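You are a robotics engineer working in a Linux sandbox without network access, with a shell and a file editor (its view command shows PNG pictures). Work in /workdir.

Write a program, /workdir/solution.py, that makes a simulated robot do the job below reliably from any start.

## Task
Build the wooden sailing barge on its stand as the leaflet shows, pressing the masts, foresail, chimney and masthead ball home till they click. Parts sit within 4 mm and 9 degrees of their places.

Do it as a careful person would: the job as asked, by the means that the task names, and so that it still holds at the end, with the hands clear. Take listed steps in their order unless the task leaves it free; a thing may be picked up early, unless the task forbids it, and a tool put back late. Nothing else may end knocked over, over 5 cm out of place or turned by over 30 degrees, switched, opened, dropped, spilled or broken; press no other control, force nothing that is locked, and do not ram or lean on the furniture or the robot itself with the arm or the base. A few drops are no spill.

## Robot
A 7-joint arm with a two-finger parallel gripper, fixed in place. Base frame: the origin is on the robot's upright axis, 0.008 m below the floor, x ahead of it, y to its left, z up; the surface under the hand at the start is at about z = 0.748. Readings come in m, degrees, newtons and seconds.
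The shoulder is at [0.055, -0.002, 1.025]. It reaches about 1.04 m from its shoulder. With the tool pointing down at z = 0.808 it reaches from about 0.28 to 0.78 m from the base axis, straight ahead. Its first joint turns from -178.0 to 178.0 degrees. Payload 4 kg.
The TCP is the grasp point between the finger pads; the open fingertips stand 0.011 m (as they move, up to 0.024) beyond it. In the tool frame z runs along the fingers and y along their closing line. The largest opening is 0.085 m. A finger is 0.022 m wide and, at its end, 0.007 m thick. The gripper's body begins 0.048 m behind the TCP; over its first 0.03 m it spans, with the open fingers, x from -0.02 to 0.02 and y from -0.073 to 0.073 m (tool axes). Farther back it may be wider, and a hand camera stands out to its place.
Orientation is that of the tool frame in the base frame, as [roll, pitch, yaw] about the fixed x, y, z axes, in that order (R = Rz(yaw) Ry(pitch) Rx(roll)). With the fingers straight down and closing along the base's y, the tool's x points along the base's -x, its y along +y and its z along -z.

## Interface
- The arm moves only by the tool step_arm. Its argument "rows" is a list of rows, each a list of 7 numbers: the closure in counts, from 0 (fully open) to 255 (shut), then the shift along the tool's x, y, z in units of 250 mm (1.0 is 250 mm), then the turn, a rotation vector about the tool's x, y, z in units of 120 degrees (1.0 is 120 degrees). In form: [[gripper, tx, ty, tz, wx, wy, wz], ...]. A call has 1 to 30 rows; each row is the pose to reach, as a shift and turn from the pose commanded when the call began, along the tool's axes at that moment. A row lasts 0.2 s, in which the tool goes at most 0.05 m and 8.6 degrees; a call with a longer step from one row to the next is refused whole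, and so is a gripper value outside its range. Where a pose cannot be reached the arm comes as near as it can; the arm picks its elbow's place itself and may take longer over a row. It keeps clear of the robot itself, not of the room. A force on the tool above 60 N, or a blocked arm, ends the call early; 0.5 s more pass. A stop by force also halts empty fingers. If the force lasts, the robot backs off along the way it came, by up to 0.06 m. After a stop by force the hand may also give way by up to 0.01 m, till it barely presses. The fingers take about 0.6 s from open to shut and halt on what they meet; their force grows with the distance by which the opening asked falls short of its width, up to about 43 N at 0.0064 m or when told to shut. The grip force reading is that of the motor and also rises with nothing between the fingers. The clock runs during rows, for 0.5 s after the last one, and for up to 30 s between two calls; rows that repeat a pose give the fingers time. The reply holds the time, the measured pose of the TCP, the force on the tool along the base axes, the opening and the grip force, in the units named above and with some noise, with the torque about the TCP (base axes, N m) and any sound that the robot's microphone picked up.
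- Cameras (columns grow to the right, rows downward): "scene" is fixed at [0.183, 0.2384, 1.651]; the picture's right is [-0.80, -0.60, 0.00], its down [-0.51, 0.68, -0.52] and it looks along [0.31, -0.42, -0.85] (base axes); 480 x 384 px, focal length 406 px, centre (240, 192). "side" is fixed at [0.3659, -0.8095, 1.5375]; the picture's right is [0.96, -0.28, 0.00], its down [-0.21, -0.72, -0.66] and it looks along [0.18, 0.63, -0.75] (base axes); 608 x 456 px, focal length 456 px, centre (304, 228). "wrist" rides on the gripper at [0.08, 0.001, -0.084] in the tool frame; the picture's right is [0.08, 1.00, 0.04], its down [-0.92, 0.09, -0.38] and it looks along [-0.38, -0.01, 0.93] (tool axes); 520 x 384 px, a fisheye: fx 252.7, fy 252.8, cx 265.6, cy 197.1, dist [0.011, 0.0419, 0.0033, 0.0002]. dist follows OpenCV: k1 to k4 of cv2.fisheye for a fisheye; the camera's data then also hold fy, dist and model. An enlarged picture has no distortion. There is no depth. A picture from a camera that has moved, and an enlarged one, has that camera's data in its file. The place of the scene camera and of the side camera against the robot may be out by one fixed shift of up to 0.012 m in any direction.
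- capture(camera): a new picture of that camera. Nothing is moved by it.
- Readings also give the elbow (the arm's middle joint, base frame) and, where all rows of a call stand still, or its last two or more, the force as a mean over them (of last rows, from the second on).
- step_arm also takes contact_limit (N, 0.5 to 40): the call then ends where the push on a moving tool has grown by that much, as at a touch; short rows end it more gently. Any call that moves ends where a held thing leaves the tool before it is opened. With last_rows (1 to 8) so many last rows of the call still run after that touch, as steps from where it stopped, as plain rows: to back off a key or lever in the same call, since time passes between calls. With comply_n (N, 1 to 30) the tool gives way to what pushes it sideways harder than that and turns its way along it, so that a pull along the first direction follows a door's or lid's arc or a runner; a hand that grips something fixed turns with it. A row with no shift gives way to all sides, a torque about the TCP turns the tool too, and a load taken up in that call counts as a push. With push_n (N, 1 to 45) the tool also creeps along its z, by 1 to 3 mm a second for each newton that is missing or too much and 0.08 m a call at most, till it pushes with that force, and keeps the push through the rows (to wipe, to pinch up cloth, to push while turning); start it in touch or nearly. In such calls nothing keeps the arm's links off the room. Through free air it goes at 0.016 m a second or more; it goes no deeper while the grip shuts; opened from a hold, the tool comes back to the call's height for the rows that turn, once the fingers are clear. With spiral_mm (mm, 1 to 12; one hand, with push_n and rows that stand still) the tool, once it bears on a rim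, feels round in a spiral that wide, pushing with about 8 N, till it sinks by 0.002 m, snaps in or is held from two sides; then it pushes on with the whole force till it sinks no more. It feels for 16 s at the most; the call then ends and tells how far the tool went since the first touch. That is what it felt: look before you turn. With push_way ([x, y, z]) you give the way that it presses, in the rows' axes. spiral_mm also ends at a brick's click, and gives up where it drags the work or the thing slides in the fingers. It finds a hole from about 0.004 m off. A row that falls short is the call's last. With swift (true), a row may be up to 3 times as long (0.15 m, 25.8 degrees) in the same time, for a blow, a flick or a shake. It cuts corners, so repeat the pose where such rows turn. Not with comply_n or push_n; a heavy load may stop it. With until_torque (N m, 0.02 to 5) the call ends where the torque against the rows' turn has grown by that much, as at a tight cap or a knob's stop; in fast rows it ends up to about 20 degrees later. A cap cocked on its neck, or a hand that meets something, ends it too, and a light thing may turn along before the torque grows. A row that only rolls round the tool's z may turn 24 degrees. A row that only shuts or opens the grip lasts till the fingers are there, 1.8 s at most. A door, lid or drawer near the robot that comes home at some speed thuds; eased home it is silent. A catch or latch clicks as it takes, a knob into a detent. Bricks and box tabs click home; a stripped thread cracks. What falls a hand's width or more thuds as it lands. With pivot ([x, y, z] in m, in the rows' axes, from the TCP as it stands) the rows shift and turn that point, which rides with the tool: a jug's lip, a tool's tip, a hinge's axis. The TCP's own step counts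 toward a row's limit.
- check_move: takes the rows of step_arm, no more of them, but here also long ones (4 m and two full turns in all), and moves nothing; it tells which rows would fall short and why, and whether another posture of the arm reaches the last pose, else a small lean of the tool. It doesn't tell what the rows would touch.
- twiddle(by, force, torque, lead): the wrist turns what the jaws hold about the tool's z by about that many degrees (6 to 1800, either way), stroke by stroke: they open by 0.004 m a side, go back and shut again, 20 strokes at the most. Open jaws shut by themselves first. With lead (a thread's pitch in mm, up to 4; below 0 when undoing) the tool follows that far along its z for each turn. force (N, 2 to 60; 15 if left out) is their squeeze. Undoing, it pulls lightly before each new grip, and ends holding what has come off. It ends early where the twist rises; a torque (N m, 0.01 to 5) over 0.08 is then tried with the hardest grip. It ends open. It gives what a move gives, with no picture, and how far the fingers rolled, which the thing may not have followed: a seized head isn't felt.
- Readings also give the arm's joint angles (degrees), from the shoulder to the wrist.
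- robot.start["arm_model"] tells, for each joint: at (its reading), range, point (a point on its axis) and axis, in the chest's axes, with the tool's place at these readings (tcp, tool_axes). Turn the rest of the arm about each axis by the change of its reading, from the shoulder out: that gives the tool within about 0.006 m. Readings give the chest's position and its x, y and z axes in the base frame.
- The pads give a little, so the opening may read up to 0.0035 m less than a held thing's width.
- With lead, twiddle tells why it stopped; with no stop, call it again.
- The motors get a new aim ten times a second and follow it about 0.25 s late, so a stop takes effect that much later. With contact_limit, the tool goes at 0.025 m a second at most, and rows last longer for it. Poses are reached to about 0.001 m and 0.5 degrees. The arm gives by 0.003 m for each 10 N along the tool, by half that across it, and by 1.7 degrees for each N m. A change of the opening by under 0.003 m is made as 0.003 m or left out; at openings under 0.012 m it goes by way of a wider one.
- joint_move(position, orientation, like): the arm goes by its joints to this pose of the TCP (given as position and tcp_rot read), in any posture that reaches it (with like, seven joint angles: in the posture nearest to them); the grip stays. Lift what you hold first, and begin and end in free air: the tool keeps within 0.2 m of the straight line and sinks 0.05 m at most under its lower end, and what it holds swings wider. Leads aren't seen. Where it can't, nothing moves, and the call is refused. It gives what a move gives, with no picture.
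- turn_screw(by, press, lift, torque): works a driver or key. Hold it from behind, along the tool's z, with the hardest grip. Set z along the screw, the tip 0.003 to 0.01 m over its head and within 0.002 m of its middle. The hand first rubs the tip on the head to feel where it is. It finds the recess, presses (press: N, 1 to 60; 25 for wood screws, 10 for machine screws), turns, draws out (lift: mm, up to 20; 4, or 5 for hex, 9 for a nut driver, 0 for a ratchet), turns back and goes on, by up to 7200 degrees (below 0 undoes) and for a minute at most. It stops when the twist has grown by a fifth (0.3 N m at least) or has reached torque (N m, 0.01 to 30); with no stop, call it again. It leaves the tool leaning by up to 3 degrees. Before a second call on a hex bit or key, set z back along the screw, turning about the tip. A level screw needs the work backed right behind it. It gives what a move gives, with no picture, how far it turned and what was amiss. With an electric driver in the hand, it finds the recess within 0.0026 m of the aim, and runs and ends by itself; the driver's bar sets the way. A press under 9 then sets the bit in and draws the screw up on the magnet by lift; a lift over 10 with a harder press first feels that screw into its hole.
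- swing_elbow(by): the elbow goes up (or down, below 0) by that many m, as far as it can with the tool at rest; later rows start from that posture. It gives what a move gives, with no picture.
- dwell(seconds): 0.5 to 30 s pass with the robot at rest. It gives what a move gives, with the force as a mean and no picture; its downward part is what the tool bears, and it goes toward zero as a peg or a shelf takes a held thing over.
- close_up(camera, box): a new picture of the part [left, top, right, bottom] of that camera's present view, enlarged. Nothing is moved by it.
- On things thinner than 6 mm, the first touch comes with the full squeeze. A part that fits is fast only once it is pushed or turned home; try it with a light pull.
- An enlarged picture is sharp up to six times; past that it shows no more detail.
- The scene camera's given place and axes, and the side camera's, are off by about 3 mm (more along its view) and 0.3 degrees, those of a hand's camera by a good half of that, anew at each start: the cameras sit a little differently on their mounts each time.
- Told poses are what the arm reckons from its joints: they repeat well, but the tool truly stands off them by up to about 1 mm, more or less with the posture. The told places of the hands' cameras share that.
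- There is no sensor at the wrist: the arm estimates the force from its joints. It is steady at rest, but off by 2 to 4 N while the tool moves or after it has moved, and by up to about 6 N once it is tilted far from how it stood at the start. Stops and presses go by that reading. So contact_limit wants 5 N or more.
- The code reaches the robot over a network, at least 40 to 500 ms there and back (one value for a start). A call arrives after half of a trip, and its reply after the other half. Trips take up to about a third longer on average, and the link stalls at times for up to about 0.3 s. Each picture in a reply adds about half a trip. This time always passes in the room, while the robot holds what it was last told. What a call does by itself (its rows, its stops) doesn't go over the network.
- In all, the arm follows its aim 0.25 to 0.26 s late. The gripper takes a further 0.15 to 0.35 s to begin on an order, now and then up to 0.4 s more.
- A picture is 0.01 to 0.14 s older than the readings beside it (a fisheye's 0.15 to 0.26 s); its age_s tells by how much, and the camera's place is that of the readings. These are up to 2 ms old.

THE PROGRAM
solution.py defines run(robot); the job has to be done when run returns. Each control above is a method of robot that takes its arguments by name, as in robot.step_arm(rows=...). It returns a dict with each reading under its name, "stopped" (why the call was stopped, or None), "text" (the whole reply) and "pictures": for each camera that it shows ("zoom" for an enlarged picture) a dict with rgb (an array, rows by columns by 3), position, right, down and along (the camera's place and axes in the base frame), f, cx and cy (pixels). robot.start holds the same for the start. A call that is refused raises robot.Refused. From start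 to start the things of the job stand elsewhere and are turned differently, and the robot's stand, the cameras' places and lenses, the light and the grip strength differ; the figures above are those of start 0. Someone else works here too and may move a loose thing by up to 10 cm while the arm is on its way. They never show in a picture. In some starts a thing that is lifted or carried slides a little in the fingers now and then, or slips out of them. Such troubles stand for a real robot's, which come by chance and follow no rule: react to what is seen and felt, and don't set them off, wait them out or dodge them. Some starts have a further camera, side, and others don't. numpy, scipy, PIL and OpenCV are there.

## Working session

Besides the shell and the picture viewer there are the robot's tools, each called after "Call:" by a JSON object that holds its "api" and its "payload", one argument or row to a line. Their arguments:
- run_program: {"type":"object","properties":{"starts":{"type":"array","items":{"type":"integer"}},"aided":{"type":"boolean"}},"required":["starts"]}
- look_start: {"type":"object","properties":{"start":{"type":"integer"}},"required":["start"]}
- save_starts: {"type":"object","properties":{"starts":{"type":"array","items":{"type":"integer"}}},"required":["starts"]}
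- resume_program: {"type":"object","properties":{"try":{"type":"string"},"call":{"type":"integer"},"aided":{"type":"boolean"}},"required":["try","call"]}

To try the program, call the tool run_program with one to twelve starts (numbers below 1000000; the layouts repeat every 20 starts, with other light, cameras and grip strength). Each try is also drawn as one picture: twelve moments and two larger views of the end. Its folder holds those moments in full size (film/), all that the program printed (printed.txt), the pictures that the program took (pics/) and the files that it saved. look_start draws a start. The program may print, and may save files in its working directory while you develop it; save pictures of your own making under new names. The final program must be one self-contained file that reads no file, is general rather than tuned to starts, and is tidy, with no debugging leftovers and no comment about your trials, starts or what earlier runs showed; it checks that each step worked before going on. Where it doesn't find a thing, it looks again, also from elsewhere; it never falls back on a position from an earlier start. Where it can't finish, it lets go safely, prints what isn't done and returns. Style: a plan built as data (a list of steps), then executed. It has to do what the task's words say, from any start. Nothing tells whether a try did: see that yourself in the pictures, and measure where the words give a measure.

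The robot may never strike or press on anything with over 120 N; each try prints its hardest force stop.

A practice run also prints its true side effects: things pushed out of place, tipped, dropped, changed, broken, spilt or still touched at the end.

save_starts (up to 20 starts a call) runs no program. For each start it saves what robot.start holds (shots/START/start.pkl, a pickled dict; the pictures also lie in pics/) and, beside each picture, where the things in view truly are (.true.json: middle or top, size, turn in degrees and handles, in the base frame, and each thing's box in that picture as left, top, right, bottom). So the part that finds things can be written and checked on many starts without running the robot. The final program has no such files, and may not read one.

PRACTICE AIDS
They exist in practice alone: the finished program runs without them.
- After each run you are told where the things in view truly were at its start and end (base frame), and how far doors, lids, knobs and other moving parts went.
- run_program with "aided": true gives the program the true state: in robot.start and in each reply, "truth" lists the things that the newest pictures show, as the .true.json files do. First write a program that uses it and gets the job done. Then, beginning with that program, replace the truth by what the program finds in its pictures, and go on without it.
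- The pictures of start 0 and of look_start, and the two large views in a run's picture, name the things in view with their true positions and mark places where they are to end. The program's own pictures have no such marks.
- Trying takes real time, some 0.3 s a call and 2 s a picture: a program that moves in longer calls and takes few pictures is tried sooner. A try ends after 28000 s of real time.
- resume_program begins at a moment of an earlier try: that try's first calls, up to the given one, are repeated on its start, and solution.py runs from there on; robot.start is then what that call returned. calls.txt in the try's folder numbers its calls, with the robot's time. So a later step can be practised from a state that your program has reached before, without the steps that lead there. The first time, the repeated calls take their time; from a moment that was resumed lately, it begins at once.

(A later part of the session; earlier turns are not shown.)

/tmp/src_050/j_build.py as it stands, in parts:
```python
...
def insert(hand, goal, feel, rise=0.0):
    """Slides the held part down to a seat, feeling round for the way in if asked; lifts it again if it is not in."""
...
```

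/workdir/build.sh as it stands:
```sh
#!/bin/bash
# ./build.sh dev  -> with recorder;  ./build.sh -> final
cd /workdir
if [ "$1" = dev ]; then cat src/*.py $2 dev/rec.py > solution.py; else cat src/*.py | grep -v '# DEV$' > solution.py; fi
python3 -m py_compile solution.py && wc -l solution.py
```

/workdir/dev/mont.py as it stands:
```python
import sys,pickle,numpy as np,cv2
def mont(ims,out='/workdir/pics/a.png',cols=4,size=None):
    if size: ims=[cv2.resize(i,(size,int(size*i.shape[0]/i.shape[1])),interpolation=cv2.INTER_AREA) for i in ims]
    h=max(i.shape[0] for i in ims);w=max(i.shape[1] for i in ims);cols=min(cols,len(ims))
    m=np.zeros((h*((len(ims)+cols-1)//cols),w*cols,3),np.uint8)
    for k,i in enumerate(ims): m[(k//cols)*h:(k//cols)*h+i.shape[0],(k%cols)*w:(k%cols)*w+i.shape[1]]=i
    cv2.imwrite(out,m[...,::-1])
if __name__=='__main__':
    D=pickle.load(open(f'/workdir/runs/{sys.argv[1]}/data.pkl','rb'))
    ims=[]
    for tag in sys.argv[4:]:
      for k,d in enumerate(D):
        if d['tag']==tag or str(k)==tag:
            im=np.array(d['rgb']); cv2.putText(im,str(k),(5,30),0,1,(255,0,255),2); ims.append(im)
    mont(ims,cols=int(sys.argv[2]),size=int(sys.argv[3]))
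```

Call:
{"api": "run_program", "payload": {
  "starts": [166,167,169,170,171,172,173,175,176,177,178,179]
}}

```text
start 166: the program ran to its end; ended at 1126 s after 680 calls; force stops 0; side effects: none; picture: runs/050_start166/film.png
truly, at the start (base frame, m): rudder middle [0.581, 0.142, 0.774], turned 168.0 degrees; leeboard middle [0.596, 0.074, 0.76], turned 6.0 degrees; leeboard middle [0.446, -0.391, 0.756], turned -14.0 degrees; deck cabin middle [0.511, 0.059, 0.767], turned 158.0 degrees; long hatch cover middle [0.448, -0.199, 0.763], turned 156.0 degrees; toy barrel middle [0.402, -0.111, 0.754], turned 49.0 degrees; toy barrel middle [0.415, -0.047, 0.754], turned 71.0 degrees; toy barrel middle [0.494, -0.337, 0.763], turned -44.0 degrees; toy barrel middle [0.533, -0.333, 0.763], turned -102.0 degrees; short hatch cover middle [0.592, -0.384, 0.765], turned -53.0 degrees; lifebuoy middle [0.472, -0.493, 0.748], turned -10.0 degrees; windlass middle [0.565, -0.446, 0.761], turned -56.0 degrees; topsail middle [0.686, 0.083, 0.766], turned 148.0 degrees; stove chimney middle [0.448, 0.186, 0.75], turned 65.0 degrees; small mast middle [0.76, 0.124, 0.803], turned -91.0 degrees; main mast middle [0.75, -0.401, 0.837], turned -91.0 degrees
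truly, at the end (base frame, m): rudder middle [0.682, 0.025, 0.795], turned -91.0 degrees; leeboard middle [0.636, -0.129, 0.795], turned -91.0 degrees; leeboard middle [0.722, -0.131, 0.795], turned -91.0 degrees; deck cabin middle [0.681, -0.059, 0.818], turned -91.0 degrees; long hatch cover middle [0.679, -0.131, 0.816], turned -91.0 degrees; toy barrel middle [0.678, -0.165, 0.829], turned -163.0 degrees; toy barrel middle [0.679, -0.142, 0.829], turned 125.0 degrees; toy barrel middle [0.679, -0.119, 0.829], turned 2.0 degrees; toy barrel middle [0.68, -0.097, 0.829], turned -45.0 degrees; short hatch cover middle [0.677, -0.23, 0.816], turned 89.0 degrees; lifebuoy middle [0.677, -0.231, 0.822], turned 161.0 degrees; windlass middle [0.676, -0.266, 0.811], turned -91.0 degrees; topsail middle [0.678, -0.156, 0.948], turned -91.0 degrees; stove chimney middle [0.681, -0.059, 0.836], turned 0.0 degrees; small mast middle [0.681, 0.003, 0.854], turned -91.0 degrees; main mast middle [0.678, -0.143, 0.889], turned -91.0 degrees
The barge is built.

start 167: the program ran to its end; ended at 963 s after 579 calls; force stops 0; side effects: none; picture: runs/050_start167/film.png
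truly, at the start (base frame, m): rudder middle [0.536, 0.317, 0.778], turned 53.0 degrees; leeboard middle [0.566, 0.394, 0.761], turned -121.0 degrees; leeboard middle [0.558, -0.225, 0.765], turned 11.0 degrees; deck cabin middle [0.386, 0.216, 0.764], turned -36.0 degrees; long hatch cover middle [0.509, 0.082, 0.771], turned 104.0 degrees; toy barrel middle [0.584, 0.147, 0.768], turned -151.0 degrees; toy barrel middle [0.553, -0.124, 0.768], turned 70.0 degrees; toy barrel middle [0.468, 0.163, 0.759], turned -165.0 degrees; toy barrel middle [0.503, -0.012, 0.768], turned 177.0 degrees; short hatch cover middle [0.489, -0.309, 0.766], turned -13.0 degrees; lifebuoy middle [0.538, -0.064, 0.762], turned 4.0 degrees; windlass middle [0.496, -0.16, 0.766], turned 22.0 degrees; topsail middle [0.682, 0.292, 0.77], turned -155.0 degrees; stove chimney middle [0.627, 0.338, 0.764], turned -129.0 degrees; small mast middle [0.774, 0.295, 0.807], turned -93.0 degrees; main mast middle [0.748, -0.226, 0.842], turned -93.0 degrees
truly, at the end (base frame, m): rudder middle [0.691, 0.2, 0.799], turned -92.0 degrees; leeboard middle [0.642, 0.048, 0.799], turned -92.0 degrees; leeboard middle [0.727, 0.045, 0.799], turned -92.0 degrees; deck cabin middle [0.688, 0.117, 0.822], turned -92.0 degrees; long hatch cover middle [0.685, 0.046, 0.82], turned -92.0 degrees; toy barrel middle [0.686, 0.057, 0.833], turned -136.0 degrees; toy barrel middle [0.687, 0.08, 0.833], turned 97.0 degrees; toy barrel middle [0.684, 0.012, 0.833], turned 102.0 degrees; toy barrel middle [0.685, 0.035, 0.833], turned 33.0 degrees; short hatch cover middle [0.681, -0.053, 0.82], turned 88.0 degrees; lifebuoy middle [0.682, -0.053, 0.827], turned 69.0 degrees; windlass middle [0.68, -0.089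, 0.816], turned 87.0 degrees; topsail middle [0.683, 0.021, 0.952], turned -93.0 degrees; stove chimney middle [0.688, 0.117, 0.84], turned 28.0 degrees; small mast middle [0.69, 0.178, 0.858], turned -93.0 degrees; main mast middle [0.684, 0.033, 0.893], turned -93.0 degrees
The barge is built.

start 169: the program ran to its end; ended at 1146 s after 603 calls; force stops 0; side effects: none; picture: runs/050_start169/film.png
truly, at the start (base frame, m): rudder middle [0.599, 0.153, 0.773], turned 161.0 degrees; leeboard middle [0.621, 0.319, 0.75], turned 122.0 degrees; leeboard middle [0.537, -0.294, 0.759], turned 29.0 degrees; deck cabin middle [0.529, 0.17, 0.766], turned 143.0 degrees; long hatch cover middle [0.617, -0.084, 0.765], turned 72.0 degrees; toy barrel middle [0.466, -0.082, 0.753], turned -30.0 degrees; toy barrel middle [0.493, -0.215, 0.751], turned 107.0 degrees; toy barrel middle [0.648, -0.259, 0.762], turned -156.0 degrees; toy barrel middle [0.524, -0.052, 0.762], turned -110.0 degrees; short hatch cover middle [0.6, -0.191, 0.764], turned 19.0 degrees; lifebuoy middle [0.536, -0.157, 0.755], turned -8.0 degrees; windlass middle [0.413, 0.009, 0.751], turned 7.0 degrees; topsail middle [0.699, 0.251, 0.765], turned -140.0 degrees; stove chimney middle [0.449, 0.259, 0.749], turned 22.0 degrees; small mast middle [0.785, 0.26, 0.803], turned -87.0 degrees; main mast middle [0.812, -0.284, 0.839], turned -87.0 degrees
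truly, at the end (base frame, m): rudder middle [0.711, 0.152, 0.795], turned -87.0 degrees; leeboard middle [0.675, -0.01, 0.795], turned -87.0 degrees; leeboard middle [0.763, -0.006, 0.795], turned -87.0 degrees; deck cabin middle [0.716, 0.066, 0.818], turned 94.0 degrees; long hatch cover middle [0.718, -0.008, 0.817], turned -87.0 degrees; toy barrel middle [0.719, -0.02, 0.83], turned 64.0 degrees; toy barrel middle [0.718, 0.003, 0.83], turned 126.0 degrees; toy barrel middle [0.717, 0.027, 0.83], turned -116.0 degrees; toy barrel middle [0.721, -0.044, 0.83], turned -157.0 degrees; short hatch cover middle [0.724, -0.112, 0.816], turned -87.0 degrees; lifebuoy middle [0.725, -0.112, 0.823], turned 17.0 degrees; windlass middle [0.726, -0.149, 0.812], turned 93.0 degrees; topsail middle [0.72, -0.035, 0.954], turned -87.0 degrees; stove chimney middle [0.716, 0.066, 0.837], turned -53.0 degrees; small mast middle [0.712, 0.13, 0.856], turned -87.0 degrees; main mast middle [0.72, -0.022, 0.892], turned -87.0 degrees
The barge is built.

start 170: the program ran to its end; ended at 1146 s after 627 calls; force stops 0; side effects: none; picture: runs/050_start170/film.png
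truly, at the start (base frame, m): rudder middle [0.598, -0.009, 0.77], turned 60.0 degrees; leeboard middle [0.525, 0.15, 0.754], turned 177.0 degrees; leeboard middle [0.536, -0.332, 0.758], turned -178.0 degrees; deck cabin middle [0.49, 0.032, 0.761], turned 70.0 degrees; long hatch cover middle [0.483, -0.091, 0.761], turned -24.0 degrees; toy barrel middle [0.391, -0.158, 0.752], turned -75.0 degrees; toy barrel middle [0.533, -0.012, 0.76], turned -169.0 degrees; toy barrel middle [0.453, -0.335, 0.752], turned -175.0 degrees; toy barrel middle [0.503, -0.514, 0.752], turned -152.0 degrees; short hatch cover middle [0.373, -0.237, 0.754], turned -165.0 degrees; lifebuoy middle [0.489, -0.401, 0.754], turned -114.0 degrees; windlass middle [0.567, -0.232, 0.758], turned 171.0 degrees; topsail middle [0.755, 0.039, 0.763], turned -44.0 degrees; stove chimney middle [0.64, 0.212, 0.748], turned -162.0 degrees; small mast middle [0.778, 0.103, 0.798], turned -94.0 degrees; main mast middle [0.743, -0.399, 0.831], turned -94.0 degrees
truly, at the end (base frame, m): rudder middle [0.697, 0.012, 0.79], turned -93.0 degrees; leeboard middle [0.648, -0.134, 0.791], turned -93.0 degrees; leeboard middle [0.729, -0.139, 0.791], turned -93.0 degrees; deck cabin middle [0.692, -0.068, 0.812], turned 87.0 degrees; long hatch cover middle [0.688, -0.137, 0.811], turned 87.0 degrees; toy barrel middle [0.691, -0.104, 0.823], turned -2.0 degrees; toy barrel middle [0.687, -0.169, 0.823], turned -145.0 degrees; toy barrel middle [0.688, -0.147, 0.823], turned -118.0 degrees; toy barrel middle [0.689, -0.126, 0.823], turned 87.0 degrees; short hatch cover middle [0.682, -0.232, 0.81], turned -93.0 degrees; lifebuoy middle [0.682, -0.231, 0.817], turned 86.0 degrees; windlass middle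 [0.68, -0.267, 0.806], turned 87.0 degrees; topsail middle [0.686, -0.161, 0.937], turned -93.0 degrees; stove chimney middle [0.692, -0.068, 0.83], turned 12.0 degrees; small mast middle [0.695, -0.009, 0.847], turned -93.0 degrees; main mast middle [0.687, -0.149, 0.881], turned -93.0 degrees
The barge is built.

start 171: the program ran to its end; ended at 1591 s after 822 calls; force stops 0; side effects: none; picture: runs/050_start171/film.png
truly, at the start (base frame, m): rudder middle [0.6, 0.193, 0.778], turned 29.0 degrees; leeboard middle [0.481, 0.149, 0.753], turned 162.0 degrees; leeboard middle [0.583, -0.313, 0.764], turned 15.0 degrees; deck cabin middle [0.518, 0.055, 0.769], turned 51.0 degrees; long hatch cover middle [0.459, -0.068, 0.762], turned -87.0 degrees; toy barrel middle [0.646, -0.063, 0.767], turned -130.0 degrees; toy barrel middle [0.658, -0.308, 0.767], turned 26.0 degrees; toy barrel middle [0.633, -0.099, 0.767], turned 32.0 degrees; toy barrel middle [0.576, -0.178, 0.767], turned 33.0 degrees; short hatch cover middle [0.591, -0.028, 0.77], turned 60.0 degrees; lifebuoy middle [0.613, -0.206, 0.761], turned 173.0 degrees; windlass middle [0.569, -0.463, 0.757], turned -162.0 degrees; topsail middle [0.732, 0.095, 0.77], turned 3.0 degrees; stove chimney middle [0.637, 0.098, 0.763], turned -173.0 degrees; small mast middle [0.802, 0.177, 0.807], turned -84.0 degrees; main mast middle [0.853, -0.339, 0.841], turned -84.0 degrees
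truly, at the end (base frame, m): rudder middle [0.734, 0.071, 0.799], turned -84.0 degrees; leeboard middle [0.709, -0.086, 0.799], turned -84.0 degrees; leeboard middle [0.792, -0.077, 0.799], turned -84.0 degrees; deck cabin middle [0.743, -0.011, 0.821], turned 97.0 degrees; long hatch cover middle [0.751, -0.082, 0.82], turned -83.0 degrees; toy barrel middle [0.75, -0.07, 0.832], turned -24.0 degrees; toy barrel middle [0.755, -0.115, 0.832], turned -47.0 degrees; toy barrel middle [0.752, -0.093, 0.832], turned -152.0 degrees; toy barrel middle [0.747, -0.048, 0.832], turned 163.0 degrees; short hatch cover middle [0.761, -0.179, 0.819], turned -84.0 degrees; lifebuoy middle [0.761, -0.179, 0.826], turned -167.0 degrees; windlass middle [0.765, -0.216, 0.815], turned 96.0 degrees; topsail middle [0.754, -0.107, 0.95], turned -84.0 degrees; stove chimney middle [0.743, -0.011, 0.839], turned 25.0 degrees; small mast middle [0.736, 0.05, 0.857], turned -84.0 degrees; main mast middle [0.752, -0.094, 0.892], turned -84.0 degrees
The barge is built.

start 172: the program ran to its end; ended at 1556 s after 767 calls; force stops 0; side effects: none; picture: runs/050_start172/film.png
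truly, at the start (base frame, m): rudder middle [0.495, 0.319, 0.779], turned -84.0 degrees; leeboard middle [0.419, 0.268, 0.754], turned 118.0 degrees; leeboard middle [0.522, -0.191, 0.765], turned -161.0 degrees; deck cabin middle [0.503, 0.376, 0.77], turned 170.0 degrees; long hatch cover middle [0.48, 0.13, 0.771], turned -102.0 degrees; toy barrel middle [0.525, 0.069, 0.768], turned 88.0 degrees; toy barrel middle [0.451, 0.008, 0.76], turned 69.0 degrees; toy barrel middle [0.405, -0.245, 0.76], turned 82.0 degrees; toy barrel middle [0.479, -0.314, 0.76], turned 91.0 degrees; short hatch cover middle [0.576, -0.006, 0.771], turned 157.0 degrees; lifebuoy middle [0.414, -0.086, 0.754], turned 67.0 degrees; windlass middle [0.591, -0.196, 0.767], turned -52.0 degrees; topsail middle [0.636, 0.247, 0.771], turned -166.0 degrees; stove chimney middle [0.429, 0.158, 0.756], turned -97.0 degrees; small mast middle [0.726, 0.307, 0.808], turned -85.0 degrees; main mast middle [0.768, -0.211, 0.842], turned -85.0 degrees
truly, at the end (base frame, m): rudder middle [0.657, 0.202, 0.8], turned -85.0 degrees; leeboard middle [0.629, 0.046, 0.8], turned -85.0 degrees; leeboard middle [0.712, 0.053, 0.8], turned -85.0 degrees; deck cabin middle [0.664, 0.119, 0.822], turned -84.0 degrees; long hatch cover middle [0.671, 0.049, 0.821], turned 95.0 degrees; toy barrel middle [0.67, 0.06, 0.833], turned -70.0 degrees; toy barrel middle [0.674, 0.016, 0.833], turned 122.0 degrees; toy barrel middle [0.672, 0.038, 0.833], turned -157.0 degrees; toy barrel middle [0.668, 0.083, 0.833], turned 21.0 degrees; short hatch cover middle [0.68, -0.049, 0.82], turned -85.0 degrees; lifebuoy middle [0.68, -0.049, 0.827], turned -158.0 degrees; windlass middle [0.682, -0.085, 0.816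], turned 95.0 degrees; topsail middle [0.673, 0.024, 0.951], turned -85.0 degrees; stove chimney middle [0.664, 0.119, 0.84], turned 26.0 degrees; small mast middle [0.658, 0.181, 0.858], turned -85.0 degrees; main mast middle [0.671, 0.036, 0.893], turned -85.0 degrees
The barge is built.

start 173: the program ran to its end; ended at 1347 s after 599 calls; force stops 0; side effects: barge topsail is still touched; picture: runs/050_start173/film.png
truly, at the start (base frame, m): rudder middle [0.54, 0.343, 0.767], turned 161.0 degrees; leeboard middle [0.461, 0.482, 0.742], turned 41.0 degrees; leeboard middle [0.577, 0.101, 0.754], turned 9.0 degrees; deck cabin middle [0.391, 0.281, 0.752], turned -65.0 degrees; long hatch cover middle [0.449, 0.101, 0.751], turned 72.0 degrees; toy barrel middle [0.494, -0.05, 0.748], turned 80.0 degrees; toy barrel middle [0.559, 0.017, 0.756], turned 89.0 degrees; toy barrel middle [0.575, 0.225, 0.756], turned 179.0 degrees; toy barrel middle [0.585, -0.035, 0.756], turned -74.0 degrees; short hatch cover middle [0.68, -0.118, 0.759], turned 151.0 degrees; lifebuoy middle [0.571, 0.056, 0.75], turned -9.0 degrees; windlass middle [0.5, 0.258, 0.746], turned -163.0 degrees; topsail middle [0.701, 0.438, 0.759], turned -140.0 degrees; stove chimney middle [0.491, 0.356, 0.744], turned -157.0 degrees; small mast middle [0.769, 0.452, 0.795], turned -84.0 degrees; main mast middle [0.827, -0.059, 0.829], turned -84.0 degrees
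truly, at the end (base frame, m): rudder middle [0.704, 0.347, 0.787], turned -83.0 degrees; leeboard middle [0.681, 0.191, 0.788], turned -83.0 degrees; leeboard middle [0.764, 0.201, 0.788], turned -83.0 degrees; deck cabin middle [0.714, 0.265, 0.81], turned 97.0 degrees; long hatch cover middle [0.723, 0.196, 0.808], turned -83.0 degrees; toy barrel middle [0.724, 0.185, 0.821], turned 121.0 degrees; toy barrel middle [0.718, 0.23, 0.821], turned -34.0 degrees; toy barrel middle [0.722, 0.207, 0.821], turned 14.0 degrees; toy barrel middle [0.727, 0.163, 0.821], turned 137.0 degrees; short hatch cover middle [0.734, 0.099, 0.808], turned -83.0 degrees; lifebuoy middle [0.734, 0.1, 0.815], turned -160.0 degrees; windlass middle [0.738, 0.063, 0.804], turned 96.0 degrees; topsail middle [0.369, 0.405, 0.801], turned -90.0 degrees; stove chimney middle [0.714, 0.265, 0.828], turned 31.0 degrees; small mast middle [0.707, 0.326, 0.845], turned -83.0 degrees; main mast middle [0.724, 0.183, 0.88], turned -83.0 degrees
Stopped: it cannot be put down. Not done: topsail, masthead ball.

start 175: the program ran to its end; ended at 1200 s after 593 calls; force stops 0; side effects: none; picture: runs/050_start175/film.png
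truly, at the start (base frame, m): rudder middle [0.473, 0.149, 0.774], turned 145.0 degrees; leeboard middle [0.515, 0.287, 0.76], turned -148.0 degrees; leeboard middle [0.546, -0.297, 0.761], turned -104.0 degrees; deck cabin middle [0.381, 0.217, 0.759], turned -90.0 degrees; long hatch cover middle [0.331, -0.113, 0.758], turned -121.0 degrees; toy barrel middle [0.419, 0.08, 0.755], turned 148.0 degrees; toy barrel middle [0.405, -0.121, 0.755], turned 33.0 degrees; toy barrel middle [0.422, -0.048, 0.755], turned 21.0 degrees; toy barrel middle [0.461, -0.107, 0.764], turned -117.0 degrees; short hatch cover middle [0.399, 0.01, 0.758], turned 40.0 degrees; lifebuoy middle [0.517, -0.176, 0.758], turned -112.0 degrees; windlass middle [0.417, -0.321, 0.753], turned -64.0 degrees; topsail middle [0.706, 0.159, 0.766], turned -46.0 degrees; stove chimney middle [0.543, 0.163, 0.76], turned 155.0 degrees; small mast middle [0.745, 0.208, 0.803], turned -93.0 degrees; main mast middle [0.719, -0.307, 0.837], turned -93.0 degrees
truly, at the end (base frame, m): rudder middle [0.665, 0.114, 0.795], turned -93.0 degrees; leeboard middle [0.616, -0.036, 0.795], turned -93.0 degrees; leeboard middle [0.7, -0.04, 0.795], turned -93.0 degrees; deck cabin middle [0.662, 0.032, 0.817], turned -92.0 degrees; long hatch cover middle [0.658, -0.038, 0.816], turned -92.0 degrees; toy barrel middle [0.656, -0.072, 0.828], turned 42.0 degrees; toy barrel middle [0.659, -0.005, 0.828], turned 105.0 degrees; toy barrel middle [0.657, -0.049, 0.828], turned 121.0 degrees; toy barrel middle [0.658, -0.027, 0.828], turned -165.0 degrees; short hatch cover middle [0.653, -0.136, 0.815], turned 88.0 degrees; lifebuoy middle [0.654, -0.136, 0.822], turned -21.0 degrees; windlass middle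 [0.652, -0.172, 0.811], turned -93.0 degrees; topsail middle [0.656, -0.063, 0.945], turned -93.0 degrees; stove chimney middle [0.662, 0.032, 0.835], turned 12.0 degrees; small mast middle [0.664, 0.093, 0.853], turned -93.0 degrees; main mast middle [0.657, -0.051, 0.887], turned -93.0 degrees
The barge is built.

start 176: the program ran to its end; ended at 1250 s after 802 calls; force stops 0; side effects: none; picture: runs/050_start176/film.png
truly, at the start (base frame, m): rudder middle [0.396, 0.21, 0.751], turned -8.0 degrees; leeboard middle [0.436, 0.098, 0.742], turned 124.0 degrees; leeboard middle [0.544, -0.393, 0.735], turned 3.0 degrees; deck cabin middle [0.501, 0.132, 0.754], turned -104.0 degrees; long hatch cover middle [0.442, -0.128, 0.749], turned -160.0 degrees; toy barrel middle [0.589, -0.06, 0.75], turned -67.0 degrees; toy barrel middle [0.514, -0.236, 0.75], turned 174.0 degrees; toy barrel middle [0.522, -0.044, 0.75], turned 107.0 degrees; toy barrel middle [0.376, -0.023, 0.741], turned -150.0 degrees; short hatch cover middle [0.441, -0.228, 0.744], turned -145.0 degrees; lifebuoy middle [0.502, -0.279, 0.744], turned -127.0 degrees; windlass middle [0.569, -0.325, 0.748], turned 31.0 degrees; topsail middle [0.624, 0.197, 0.752], turned 178.0 degrees; stove chimney middle [0.507, 0.227, 0.746], turned -132.0 degrees; small mast middle [0.718, 0.237, 0.788], turned -85.0 degrees; main mast middle [0.761, -0.267, 0.821], turned -85.0 degrees
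truly, at the end (base frame, m): rudder middle [0.652, 0.135, 0.78], turned -85.0 degrees; leeboard middle [0.625, -0.017, 0.78], turned -85.0 degrees; leeboard middle [0.706, -0.01, 0.78], turned -85.0 degrees; deck cabin middle [0.659, 0.056, 0.802], turned -84.0 degrees; long hatch cover middle [0.665, -0.014, 0.801], turned 95.0 degrees; toy barrel middle [0.662, 0.019, 0.813], turned 18.0 degrees; toy barrel middle [0.668, -0.047, 0.813], turned -105.0 degrees; toy barrel middle [0.666, -0.025, 0.813], turned 151.0 degrees; toy barrel middle [0.664, -0.003, 0.813], turned 129.0 degrees; short hatch cover middle [0.674, -0.109, 0.8], turned 95.0 degrees; lifebuoy middle [0.675, -0.109, 0.807], turned -101.0 degrees; windlass middle [0.677, -0.144, 0.796], turned 96.0 degrees; topsail middle [0.668, -0.038, 0.928], turned -85.0 degrees; stove chimney middle [0.659, 0.056, 0.82], turned 5.0 degrees; small mast middle [0.654, 0.114, 0.837], turned -85.0 degrees; main mast middle [0.666, -0.026, 0.871], turned -85.0 degrees
The barge is built.

start 177: the program ran to its end; ended at 1030 s after 592 calls; force stops 0; side effects: none; picture: runs/050_start177/film.png
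truly, at the start (base frame, m): rudder middle [0.454, 0.078, 0.77], turned 64.0 degrees; leeboard middle [0.584, 0.046, 0.766], turned -17.0 degrees; leeboard middle [0.481, -0.292, 0.762], turned 16.0 degrees; deck cabin middle [0.503, 0.148, 0.764], turned -5.0 degrees; long hatch cover middle [0.433, -0.047, 0.763], turned 150.0 degrees; toy barrel middle [0.473, -0.201, 0.76], turned -145.0 degrees; toy barrel middle [0.506, -0.36, 0.768], turned 118.0 degrees; toy barrel middle [0.602, -0.402, 0.768], turned 111.0 degrees; toy barrel middle [0.609, -0.151, 0.768], turned 113.0 degrees; short hatch cover middle [0.594, -0.092, 0.771], turned -7.0 degrees; lifebuoy middle [0.536, -0.219, 0.762], turned 67.0 degrees; windlass middle [0.461, -0.145, 0.758], turned -98.0 degrees; topsail middle [0.681, 0.137, 0.771], turned 3.0 degrees; stove chimney middle [0.551, 0.218, 0.764], turned 149.0 degrees; small mast middle [0.79, 0.136, 0.807], turned -94.0 degrees; main mast middle [0.757, -0.367, 0.84], turned -94.0 degrees
truly, at the end (base frame, m): rudder middle [0.71, 0.044, 0.799], turned -94.0 degrees; leeboard middle [0.659, -0.102, 0.799], turned -94.0 degrees; leeboard middle [0.741, -0.107, 0.799], turned -94.0 degrees; deck cabin middle [0.705, -0.036, 0.821], turned -94.0 degrees; long hatch cover middle [0.7, -0.104, 0.819], turned -94.0 degrees; toy barrel middle [0.701, -0.094, 0.831], turned 163.0 degrees; toy barrel middle [0.698, -0.137, 0.831], turned 100.0 degrees; toy barrel middle [0.702, -0.072, 0.831], turned 30.0 degrees; toy barrel middle [0.7, -0.115, 0.831], turned 36.0 degrees; short hatch cover middle [0.694, -0.2, 0.819], turned -94.0 degrees; lifebuoy middle [0.695, -0.199, 0.825], turned -75.0 degrees; windlass middle [0.692, -0.235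, 0.815], turned 87.0 degrees; topsail middle [0.698, -0.128, 0.946], turned -94.0 degrees; stove chimney middle [0.705, -0.036, 0.838], turned 26.0 degrees; small mast middle [0.708, 0.023, 0.855], turned -94.0 degrees; main mast middle [0.699, -0.117, 0.889], turned -94.0 degrees
The barge is built.

start 178: the program ran to its end; ended at 1168 s after 667 calls; force stops 0; side effects: none; picture: runs/050_start178/film.png
truly, at the start (base frame, m): rudder middle [0.438, 0.209, 0.772], turned -10.0 degrees; leeboard middle [0.516, 0.314, 0.766], turned 178.0 degrees; leeboard middle [0.641, -0.271, 0.768], turned 85.0 degrees; deck cabin middle [0.605, 0.165, 0.775], turned -49.0 degrees; long hatch cover middle [0.434, -0.18, 0.764], turned 35.0 degrees; toy barrel middle [0.597, -0.043, 0.77], turned 109.0 degrees; toy barrel middle [0.601, 0.094, 0.77], turned 61.0 degrees; toy barrel middle [0.584, -0.34, 0.77], turned -17.0 degrees; toy barrel middle [0.462, -0.046, 0.762], turned -24.0 degrees; short hatch cover middle [0.392, 0.104, 0.764], turned 77.0 degrees; lifebuoy middle [0.604, -0.194, 0.764], turned -132.0 degrees; windlass middle [0.542, 0.073, 0.768], turned 56.0 degrees; topsail middle [0.685, 0.27, 0.773], turned -159.0 degrees; stove chimney middle [0.492, 0.264, 0.765], turned -118.0 degrees; small mast middle [0.777, 0.28, 0.811], turned -89.0 degrees; main mast middle [0.787, -0.261, 0.847], turned -89.0 degrees
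truly, at the end (base frame, m): rudder middle [0.697, 0.176, 0.803], turned -88.0 degrees; leeboard middle [0.658, 0.015, 0.803], turned -88.0 degrees; leeboard middle [0.745, 0.018, 0.803], turned -88.0 degrees; deck cabin middle [0.699, 0.09, 0.827], turned -87.0 degrees; long hatch cover middle [0.702, 0.015, 0.825], turned 92.0 degrees; toy barrel middle [0.702, 0.027, 0.838], turned 134.0 degrees; toy barrel middle [0.702, 0.004, 0.838], turned 8.0 degrees; toy barrel middle [0.703, -0.021, 0.838], turned 141.0 degrees; toy barrel middle [0.701, 0.05, 0.838], turned 20.0 degrees; short hatch cover middle [0.706, -0.087, 0.825], turned 92.0 degrees; lifebuoy middle [0.706, -0.088, 0.832], turned 33.0 degrees; windlass middle [0.707, -0.125, 0.82], turned 92.0 degrees; topsail middle [0.702, -0.01, 0.961], turned -88.0 degrees; stove chimney middle [0.699, 0.09, 0.846], turned 32.0 degrees; small mast middle [0.697, 0.153, 0.864], turned -88.0 degrees; main mast middle [0.702, 0.003, 0.9], turned -88.0 degrees
The barge is built.

start 179: the program ran to its end; ended at 1286 s after 806 calls; force stops 0; side effects: none; picture: runs/050_start179/film.png
truly, at the start (base frame, m): rudder middle [0.452, 0.095, 0.752], turned -7.0 degrees; leeboard middle [0.448, 0.263, 0.744], turned 157.0 degrees; leeboard middle [0.498, -0.261, 0.738], turned 25.0 degrees; deck cabin middle [0.578, 0.259, 0.754], turned -71.0 degrees; long hatch cover middle [0.485, -0.157, 0.749], turned -42.0 degrees; toy barrel middle [0.464, -0.05, 0.742], turned 171.0 degrees; toy barrel middle [0.505, 0.064, 0.75], turned 2.0 degrees; toy barrel middle [0.533, -0.365, 0.742], turned -28.0 degrees; toy barrel middle [0.548, 0.016, 0.75], turned -6.0 degrees; short hatch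 cover middle [0.408, 0.003, 0.744], turned -119.0 degrees; lifebuoy middle [0.645, -0.297, 0.744], turned 70.0 degrees; windlass middle [0.611, -0.39, 0.74], turned -140.0 degrees; topsail middle [0.802, 0.113, 0.752], turned -144.0 degrees; stove chimney middle [0.543, 0.316, 0.738], turned -41.0 degrees; small mast middle [0.752, 0.242, 0.788], turned -84.0 degrees; main mast middle [0.806, -0.262, 0.822], turned -84.0 degrees
truly, at the end (base frame, m): rudder middle [0.687, 0.138, 0.781], turned -83.0 degrees; leeboard middle [0.663, -0.016, 0.781], turned -83.0 degrees; leeboard middle [0.745, -0.006, 0.781], turned -83.0 degrees; deck cabin middle [0.697, 0.057, 0.803], turned 97.0 degrees; long hatch cover middle [0.705, -0.012, 0.801], turned 96.0 degrees; toy barrel middle [0.702, 0.02, 0.813], turned -133.0 degrees; toy barrel middle [0.708, -0.045, 0.813], turned 22.0 degrees; toy barrel middle [0.704, -0.002, 0.813], turned -142.0 degrees; toy barrel middle [0.706, -0.023, 0.813], turned 9.0 degrees; short hatch cover middle [0.715, -0.107, 0.801], turned -83.0 degrees; lifebuoy middle [0.716, -0.108, 0.807], turned -84.0 degrees; windlass middle [0.719, -0.142, 0.797], turned 97.0 degrees; topsail middle [0.707, -0.036, 0.929], turned -83.0 degrees; stove chimney middle [0.697, 0.057, 0.82], turned 22.0 degrees; small mast middle [0.689, 0.117, 0.838], turned -83.0 degrees; main mast middle [0.706, -0.024, 0.872], turned -84.0 degrees
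The barge is built.
```

```bash
cd /workdir; ls runs/050_start173; tail -42 runs/050_start173/calls.txt | tr '\n' ';' ; ls runs/050_start173/pics | sort -n | tail -30 | tr '\n' ' '; cat dev/rec.py; cat dev/resume.py
```

```text
calls.txt
film
film.png
pics
printed.txt
solution.py
558 1270.9 s step_arm;559 1272.8 s step_arm;560 1274.6 s step_arm;561 1275.0 s close_up;562 1275.7 s close_up;563 1278.8 s step_arm;564 1279.2 s close_up;565 1279.9 s close_up;566 1280.6 s close_up;567 1282.7 s step_arm;568 1283.2 s close_up;569 1283.7 s close_up;570 1284.4 s close_up;571 1287.5 s step_arm;572 1289.4 s step_arm;573 1293.3 s step_arm;574 1295.9 s step_arm;575 1297.8 s step_arm;576 1300.0 s step_arm;577 1302.4 s step_arm;578 1302.8 s close_up;579 1306.3 s step_arm;580 1306.7 s close_up;581 1307.5 s close_up;582 1312.7 s step_arm;583 1313.1 s close_up;584 1317.7 s step_arm;585 1318.2 s close_up;586 1318.7 s close_up;587 1323.6 s step_arm;588 1324.0 s close_up;589 1327.1 s swing_elbow;590 1330.7 s step_arm;591 1331.0 s close_up;592 1334.5 s step_arm;593 1336.0 s step_arm;594 1339.5 s step_arm;595 1341.3 s step_arm;596 1343.2 s step_arm;597 1345.4 s step_arm;598 1345.8 s close_up;599 1346.4 s close_up;616_zoom.json 616_zoom.png 617_zoom.json 617_zoom.png 619_zoom.json 619_zoom.png 620_zoom.json 620_zoom.png 621_zoom.json 621_zoom.png 629_zoom.json 629_zoom.png 631_zoom.json 631_zoom.png 632_zoom.json 632_zoom.png 634_zoom.json 634_zoom.png 636_zoom.json 636_zoom.png 637_zoom.json 637_zoom.png 639_zoom.json 639_zoom.png 642_zoom.json 642_zoom.png 650_zoom.json 650_zoom.png 651_zoom.json 651_zoom.png 

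# ---------------------------------------------------------------- DEV: recorder
import pickle as _pk, time as _time, traceback as _tb
_LOG = []
def LOG(*a):
    if not _LOG: _LOG.append(open('log.txt', 'w'))
    with np.printoptions(precision=2, suppress=True, linewidth=200):
        print(*[('%.2f' % x if isinstance(x, (float, np.floating)) else x) for x in a], file=_LOG[0], flush=True)
_TN = {'port leeboard': 'leeboard', 'starboard leeboard': 'leeboard', 'barrel': 'toy barrel', 'chimney': 'stove chimney'}
_DEV = {}
def TRUTH(p):
    t = _DEV.get('truth') or []
    t = t['things'] if isinstance(t, dict) else t
    c = [np.array(x['centre']) * 1000 for x in t if x['name'] == _TN.get(p.name, p.name)]
    return min((p.middle() - x for x in c), key=np.linalg.norm).round(1) if c else ''
def SHOW(tag, views, p):
    b = _DEV['b'].bench
    _pk.dump((tag, _DEV['rec'].n, [v.n for v in views], p.name, p.pose, p.score, [(q.name, q.pose, bool(q.seated_by)) for q in b.parts]), _DEV['show']); _DEV['show'].flush()
def DEVINIT(b):
    _DEV.update(b=b, show=open('show.pkl', 'wb'))
    _pk.dump((b.bench.hull.pose, b.bench.scale, b.mount), open('cal.pkl', 'wb'))
    LOG('hull', b.bench.hull.pose[:3, 3], 'scale %.4f' % b.bench.scale, 'mount', b.mount[:3, 3])
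_zoom = Hand.zoom
def _z(self, *a):
    v = _zoom(self, *a); v.n = _DEV['rec'].n; return v
Hand.zoom = _z
_watch = Hand.watch
def _w(self, *a):
    v = _watch(self, *a); v.n = _DEV['rec'].n
    with open('watch.pkl', 'ab') as f: _pk.dump((v.n, v.camera, cv2.imencode('.png', v.covered)[1], self.tool @ self.taken if self.held else None), f)
    return v
Hand.watch = _w
class Rec:
    def __init__(s, robot):
        s._r = robot; s.start = robot.start; s.Refused = robot.Refused; s.n = 0; _DEV['rec'] = s
        s.f = open('rec.pkl', 'wb'); s.dump('start', {}, robot.start)
    def dump(s, name, kw, r):
        r = dict(r)
        if 'pictures' in r:
            r['pictures'] = {k: dict(v, rgb=cv2.imencode('.png', np.asarray(v['rgb']), [cv2.IMWRITE_PNG_COMPRESSION, 1])[1]) for k, v in r['pictures'].items()}
        _pk.dump((name, kw, r), s.f); s.f.flush()
    def __getattr__(s, name):
        def call(**kw):
            try: r = getattr(s._r, name)(**kw)
            except s.Refused as e:
                LOG('REFUSED', name, e); raise
            s.n += 1; s.dump(name, kw, r)
            if r.get('truth'): _DEV['truth'] = r['truth']
            extra = [l for l in r['text'].split('\n') if l.split(':')[0] not in ('t', 'position', 'tcp_rot', 'force', 'torque', 'opening', 'gripper_force', 'joint angles', 'elbow', 'chest position', 'chest axes', "joints allow a turn about the tool's z of")]
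            if 'position' in r: LOG('  #%d' % s.n, name, len(kw.get('rows', ())), {k: v for k, v in kw.items() if k not in ('rows', 'like', 'position', 'orientation', 'push_way')} or '', 't', r['t'], np.array(r['position']) * 1000, 'F', r['force'], 'op %.1f' % (r['opening'] * 1000), 'j', [round(j) for j in r['joint angles']], *extra)
            else: LOG('  #%d' % s.n, name, kw.get('camera'))
            return r
        return call
_run = run
def run(robot):
    t = _time.time(); c = _time.process_time(); rec = Rec(robot)
    try: _run(rec)
    except Exception: print(_tb.format_exc()[-900:]); LOG(_tb.format_exc())
    print('calls', rec.n, 'real %.0f cpu %.0f' % (_time.time() - t, _time.process_time() - c))
# resume.py run call closure < body  -> /tmp/extra.py : run(robot) with hand, bench, part of the last SHOW restored
exec(open('/workdir/dev/lib.py').read())
import base64,zlib,textwrap
h,b,p,S,rec=state(sys.argv[1],int(sys.argv[2]))
st=dict(rec[0][2]); st['pictures']={k:dict(pic(v),rgb=np.zeros_like(pic(v)['rgb'])) for k,v in st['pictures'].items()}
sm=None
if WATCH:
    n=min(WATCH); sm=WATCH[n][0]@inverse(camera_pose(rec[n][2]['pictures']['zoom']))
blob=base64.b64encode(zlib.compress(pickle.dumps((st,b.board.pose,b.hull.pose,b.scale,h.mount,sm,[(q.name,q.pose,q.seated) for q in b.parts],b.parts.index(p)))))
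open('/tmp/extra.py','w').write('''

def run(robot):
    import pickle,zlib,base64
    st,B,H,k,m,sm,parts,i=pickle.loads(zlib.decompress(base64.b64decode(%r)))
    now=robot.start; robot.start=st; hand=Hand(robot); hand.note(now); hand.aim=hand.tool; hand.closure=%s
    hand.mount,hand.scene_mount=m,sm; bench=hand.bench=Bench(B,k); bench.hull.pose=H
    for n,P,seated in parts:
        bench.parts.append(Thing(n,bench.shapes[n],P,1.))
        if seated: bench.parts[-1].seated_by=min((s for s in PLAN if s.part==n),key=lambda s:apart(bench.seat(s),P)[0])
    part=bench.parts[i]; step=[s for s in PLAN if s.part==part.name][0]; DEVINIT(hand)
'''%(blob,sys.argv[3])+textwrap.indent(sys.stdin.read(),'    '))
```

View /workdir/runs/050_start173/film.png

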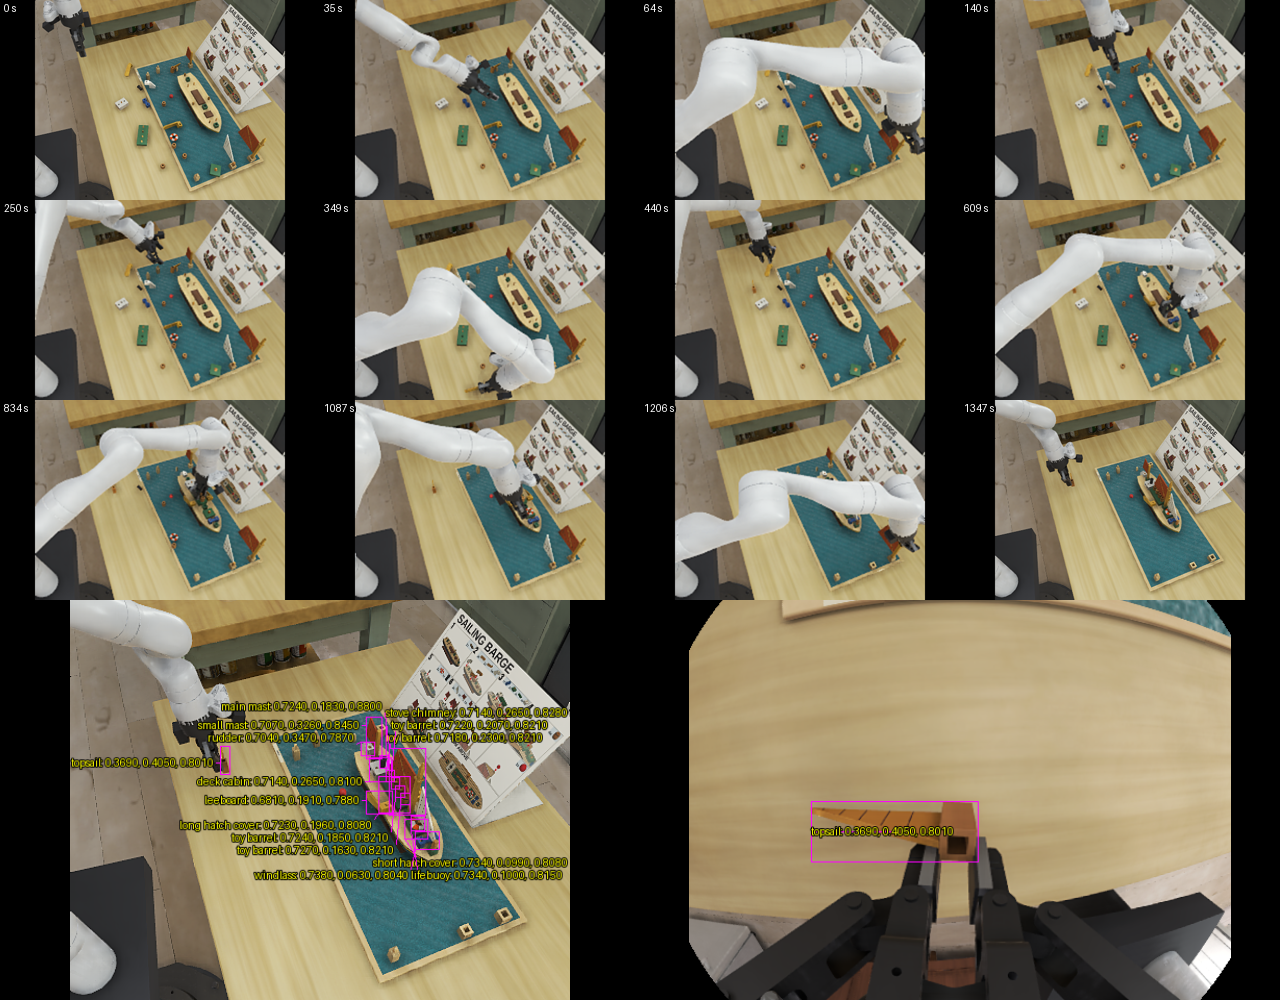

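```bash
cd /workdir && cp solution.py /tmp/final_050.py && ./build.sh dev
```

```text
2418 solution.py
```

Call:
{"api": "run_program", "payload": {
  "starts": [173]
}}

```text
start 173: the program ran to its end; ended at 1608 s after 707 calls; force stops 0; side effects: none; picture: runs/051_start173/film.png
truly, at the start (base frame, m): rudder middle [0.54, 0.343, 0.767], turned 161.0 degrees; leeboard middle [0.461, 0.482, 0.742], turned 41.0 degrees; leeboard middle [0.577, 0.101, 0.754], turned 9.0 degrees; deck cabin middle [0.391, 0.281, 0.752], turned -65.0 degrees; long hatch cover middle [0.449, 0.101, 0.751], turned 72.0 degrees; toy barrel middle [0.494, -0.05, 0.748], turned 80.0 degrees; toy barrel middle [0.559, 0.017, 0.756], turned 89.0 degrees; toy barrel middle [0.575, 0.225, 0.756], turned 179.0 degrees; toy barrel middle [0.585, -0.035, 0.756], turned -74.0 degrees; short hatch cover middle [0.68, -0.118, 0.759], turned 151.0 degrees; lifebuoy middle [0.571, 0.056, 0.75], turned -9.0 degrees; windlass middle [0.5, 0.258, 0.746], turned -163.0 degrees; topsail middle [0.701, 0.438, 0.759], turned -140.0 degrees; stove chimney middle [0.491, 0.356, 0.744], turned -157.0 degrees; small mast middle [0.769, 0.452, 0.795], turned -84.0 degrees; main mast middle [0.827, -0.059, 0.829], turned -84.0 degrees
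truly, at the end (base frame, m): rudder middle [0.704, 0.347, 0.787], turned -83.0 degrees; leeboard middle [0.68, 0.191, 0.788], turned -83.0 degrees; leeboard middle [0.763, 0.201, 0.788], turned -83.0 degrees; deck cabin middle [0.714, 0.266, 0.81], turned 97.0 degrees; long hatch cover middle [0.722, 0.195, 0.808], turned -83.0 degrees; toy barrel middle [0.724, 0.184, 0.821], turned 41.0 degrees; toy barrel middle [0.719, 0.228, 0.821], turned -44.0 degrees; toy barrel middle [0.721, 0.206, 0.821], turned 32.0 degrees; toy barrel middle [0.726, 0.161, 0.821], turned 148.0 degrees; short hatch cover middle [0.733, 0.099, 0.808], turned -83.0 degrees; lifebuoy middle [0.734, 0.1, 0.815], turned -158.0 degrees; windlass middle [0.737, 0.063, 0.804], turned 97.0 degrees; topsail middle [0.724, 0.171, 0.938], turned -83.0 degrees; stove chimney middle [0.714, 0.266, 0.828], turned 31.0 degrees; small mast middle [0.706, 0.326, 0.845], turned -83.0 degrees; main mast middle [0.723, 0.183, 0.88], turned -83.0 degrees
TROUBLE windlass it is no longer where it was
The barge is built.
calls 707 real 1927 cpu 246
```

```bash
cd /workdir && grep -n "topsail" runs/051_start173/log.txt | grep -v "^[0-9]*:search\|amiss" | cut -c1-200; cat runs/050_start173/pics/650_zoom.json | head -c 700; echo; python3 - <<'E'
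import sys; sys.path.insert(0,'/workdir/dev')
from mont import mont
from PIL import Image
import numpy as np
mont([np.array(Image.open('/workdir/runs/050_start173/pics/%d_zoom.png'%n).convert('RGB')) for n in (639,642,650,651)],cols=4,size=380)
E
```

```text
79:recognise topsail 1 score 0.96 moved [ 0.71 -0.73  0.01] axis 0.1 up [ 0.09 -0.    1.  ] other 0.52 vs truth 
82:recognise topsail 2 score 0.87 moved [-0.3   0.01  0.22] axis 0.2 up [ 0.09 -0.    1.  ] other 0.57 vs truth 
83:take topsail cost 5.61 width 14.96 opening 26.96 polar [ 34. 737. 785.   1. -10.   6.] put [ 47. 497. 776.  10.  -0.  88.] axis [0. 1. 0.] tip [-2.  0. 14.]
93:hold topsail [0.89, 0.75] [194, 23] 0.88 slid [-0.26  0.11 -0.25] turned [ 0.35 -0.18  0.24] vs truth 
1023:STEP topsail
1026:recognise topsail 1 score 0.76 moved [ 0.58  0.25 -0.27] axis 0.1 up [ 0.09 -0.    1.  ] other 0.71 vs truth 
1030:recognise topsail 2 score 0.74 moved [-0.07  0.41  1.56] axis 0.3 up [ 0.09 -0.01  1.  ] other 0.44 vs truth 
1031:take topsail cost 2.83 width 14.95 opening 26.95 polar [ 50. 463. 775.  -9.  -1. -50.] put [ 11. 665. 956.  -1.  -8.  -5.] axis [1. 0. 0.] tip [  0. -14.  11.]
1041:hold topsail [0.9, 0.09] [216, 78] 0.83 slid [-2.11  0.17  3.5 ] turned [0.46 0.33 0.01] vs truth 
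1047:hold topsail [0.85, 0.0] [156, 0] 0.85 slid [0.16 0.07 0.09] turned [ 0.28  0.84 -0.12] vs truth 
1055:hold topsail [0.88, 0.0] [155, 0] 0.88 slid [0.14 0.12 0.07] turned [ 0.23  0.76 -0.08] vs truth 
1058:insert topsail off [-0.56 -0.39  0.09]
1064:inspect topsail 1 0.82 [-0.1   0.09  1.13] [ 0.3  -0.73  0.21]
{"position": [0.4211, 0.3806, 0.9151], "right": [0.0682, -0.9929, 0.0975], "down": [-0.951, -0.0352, 0.3072], "along": [-0.3015, -0.1136, -0.9466], "f": 447.3, "cx": 421.5, "cy": 202.5, "age_s": 0.205}
```

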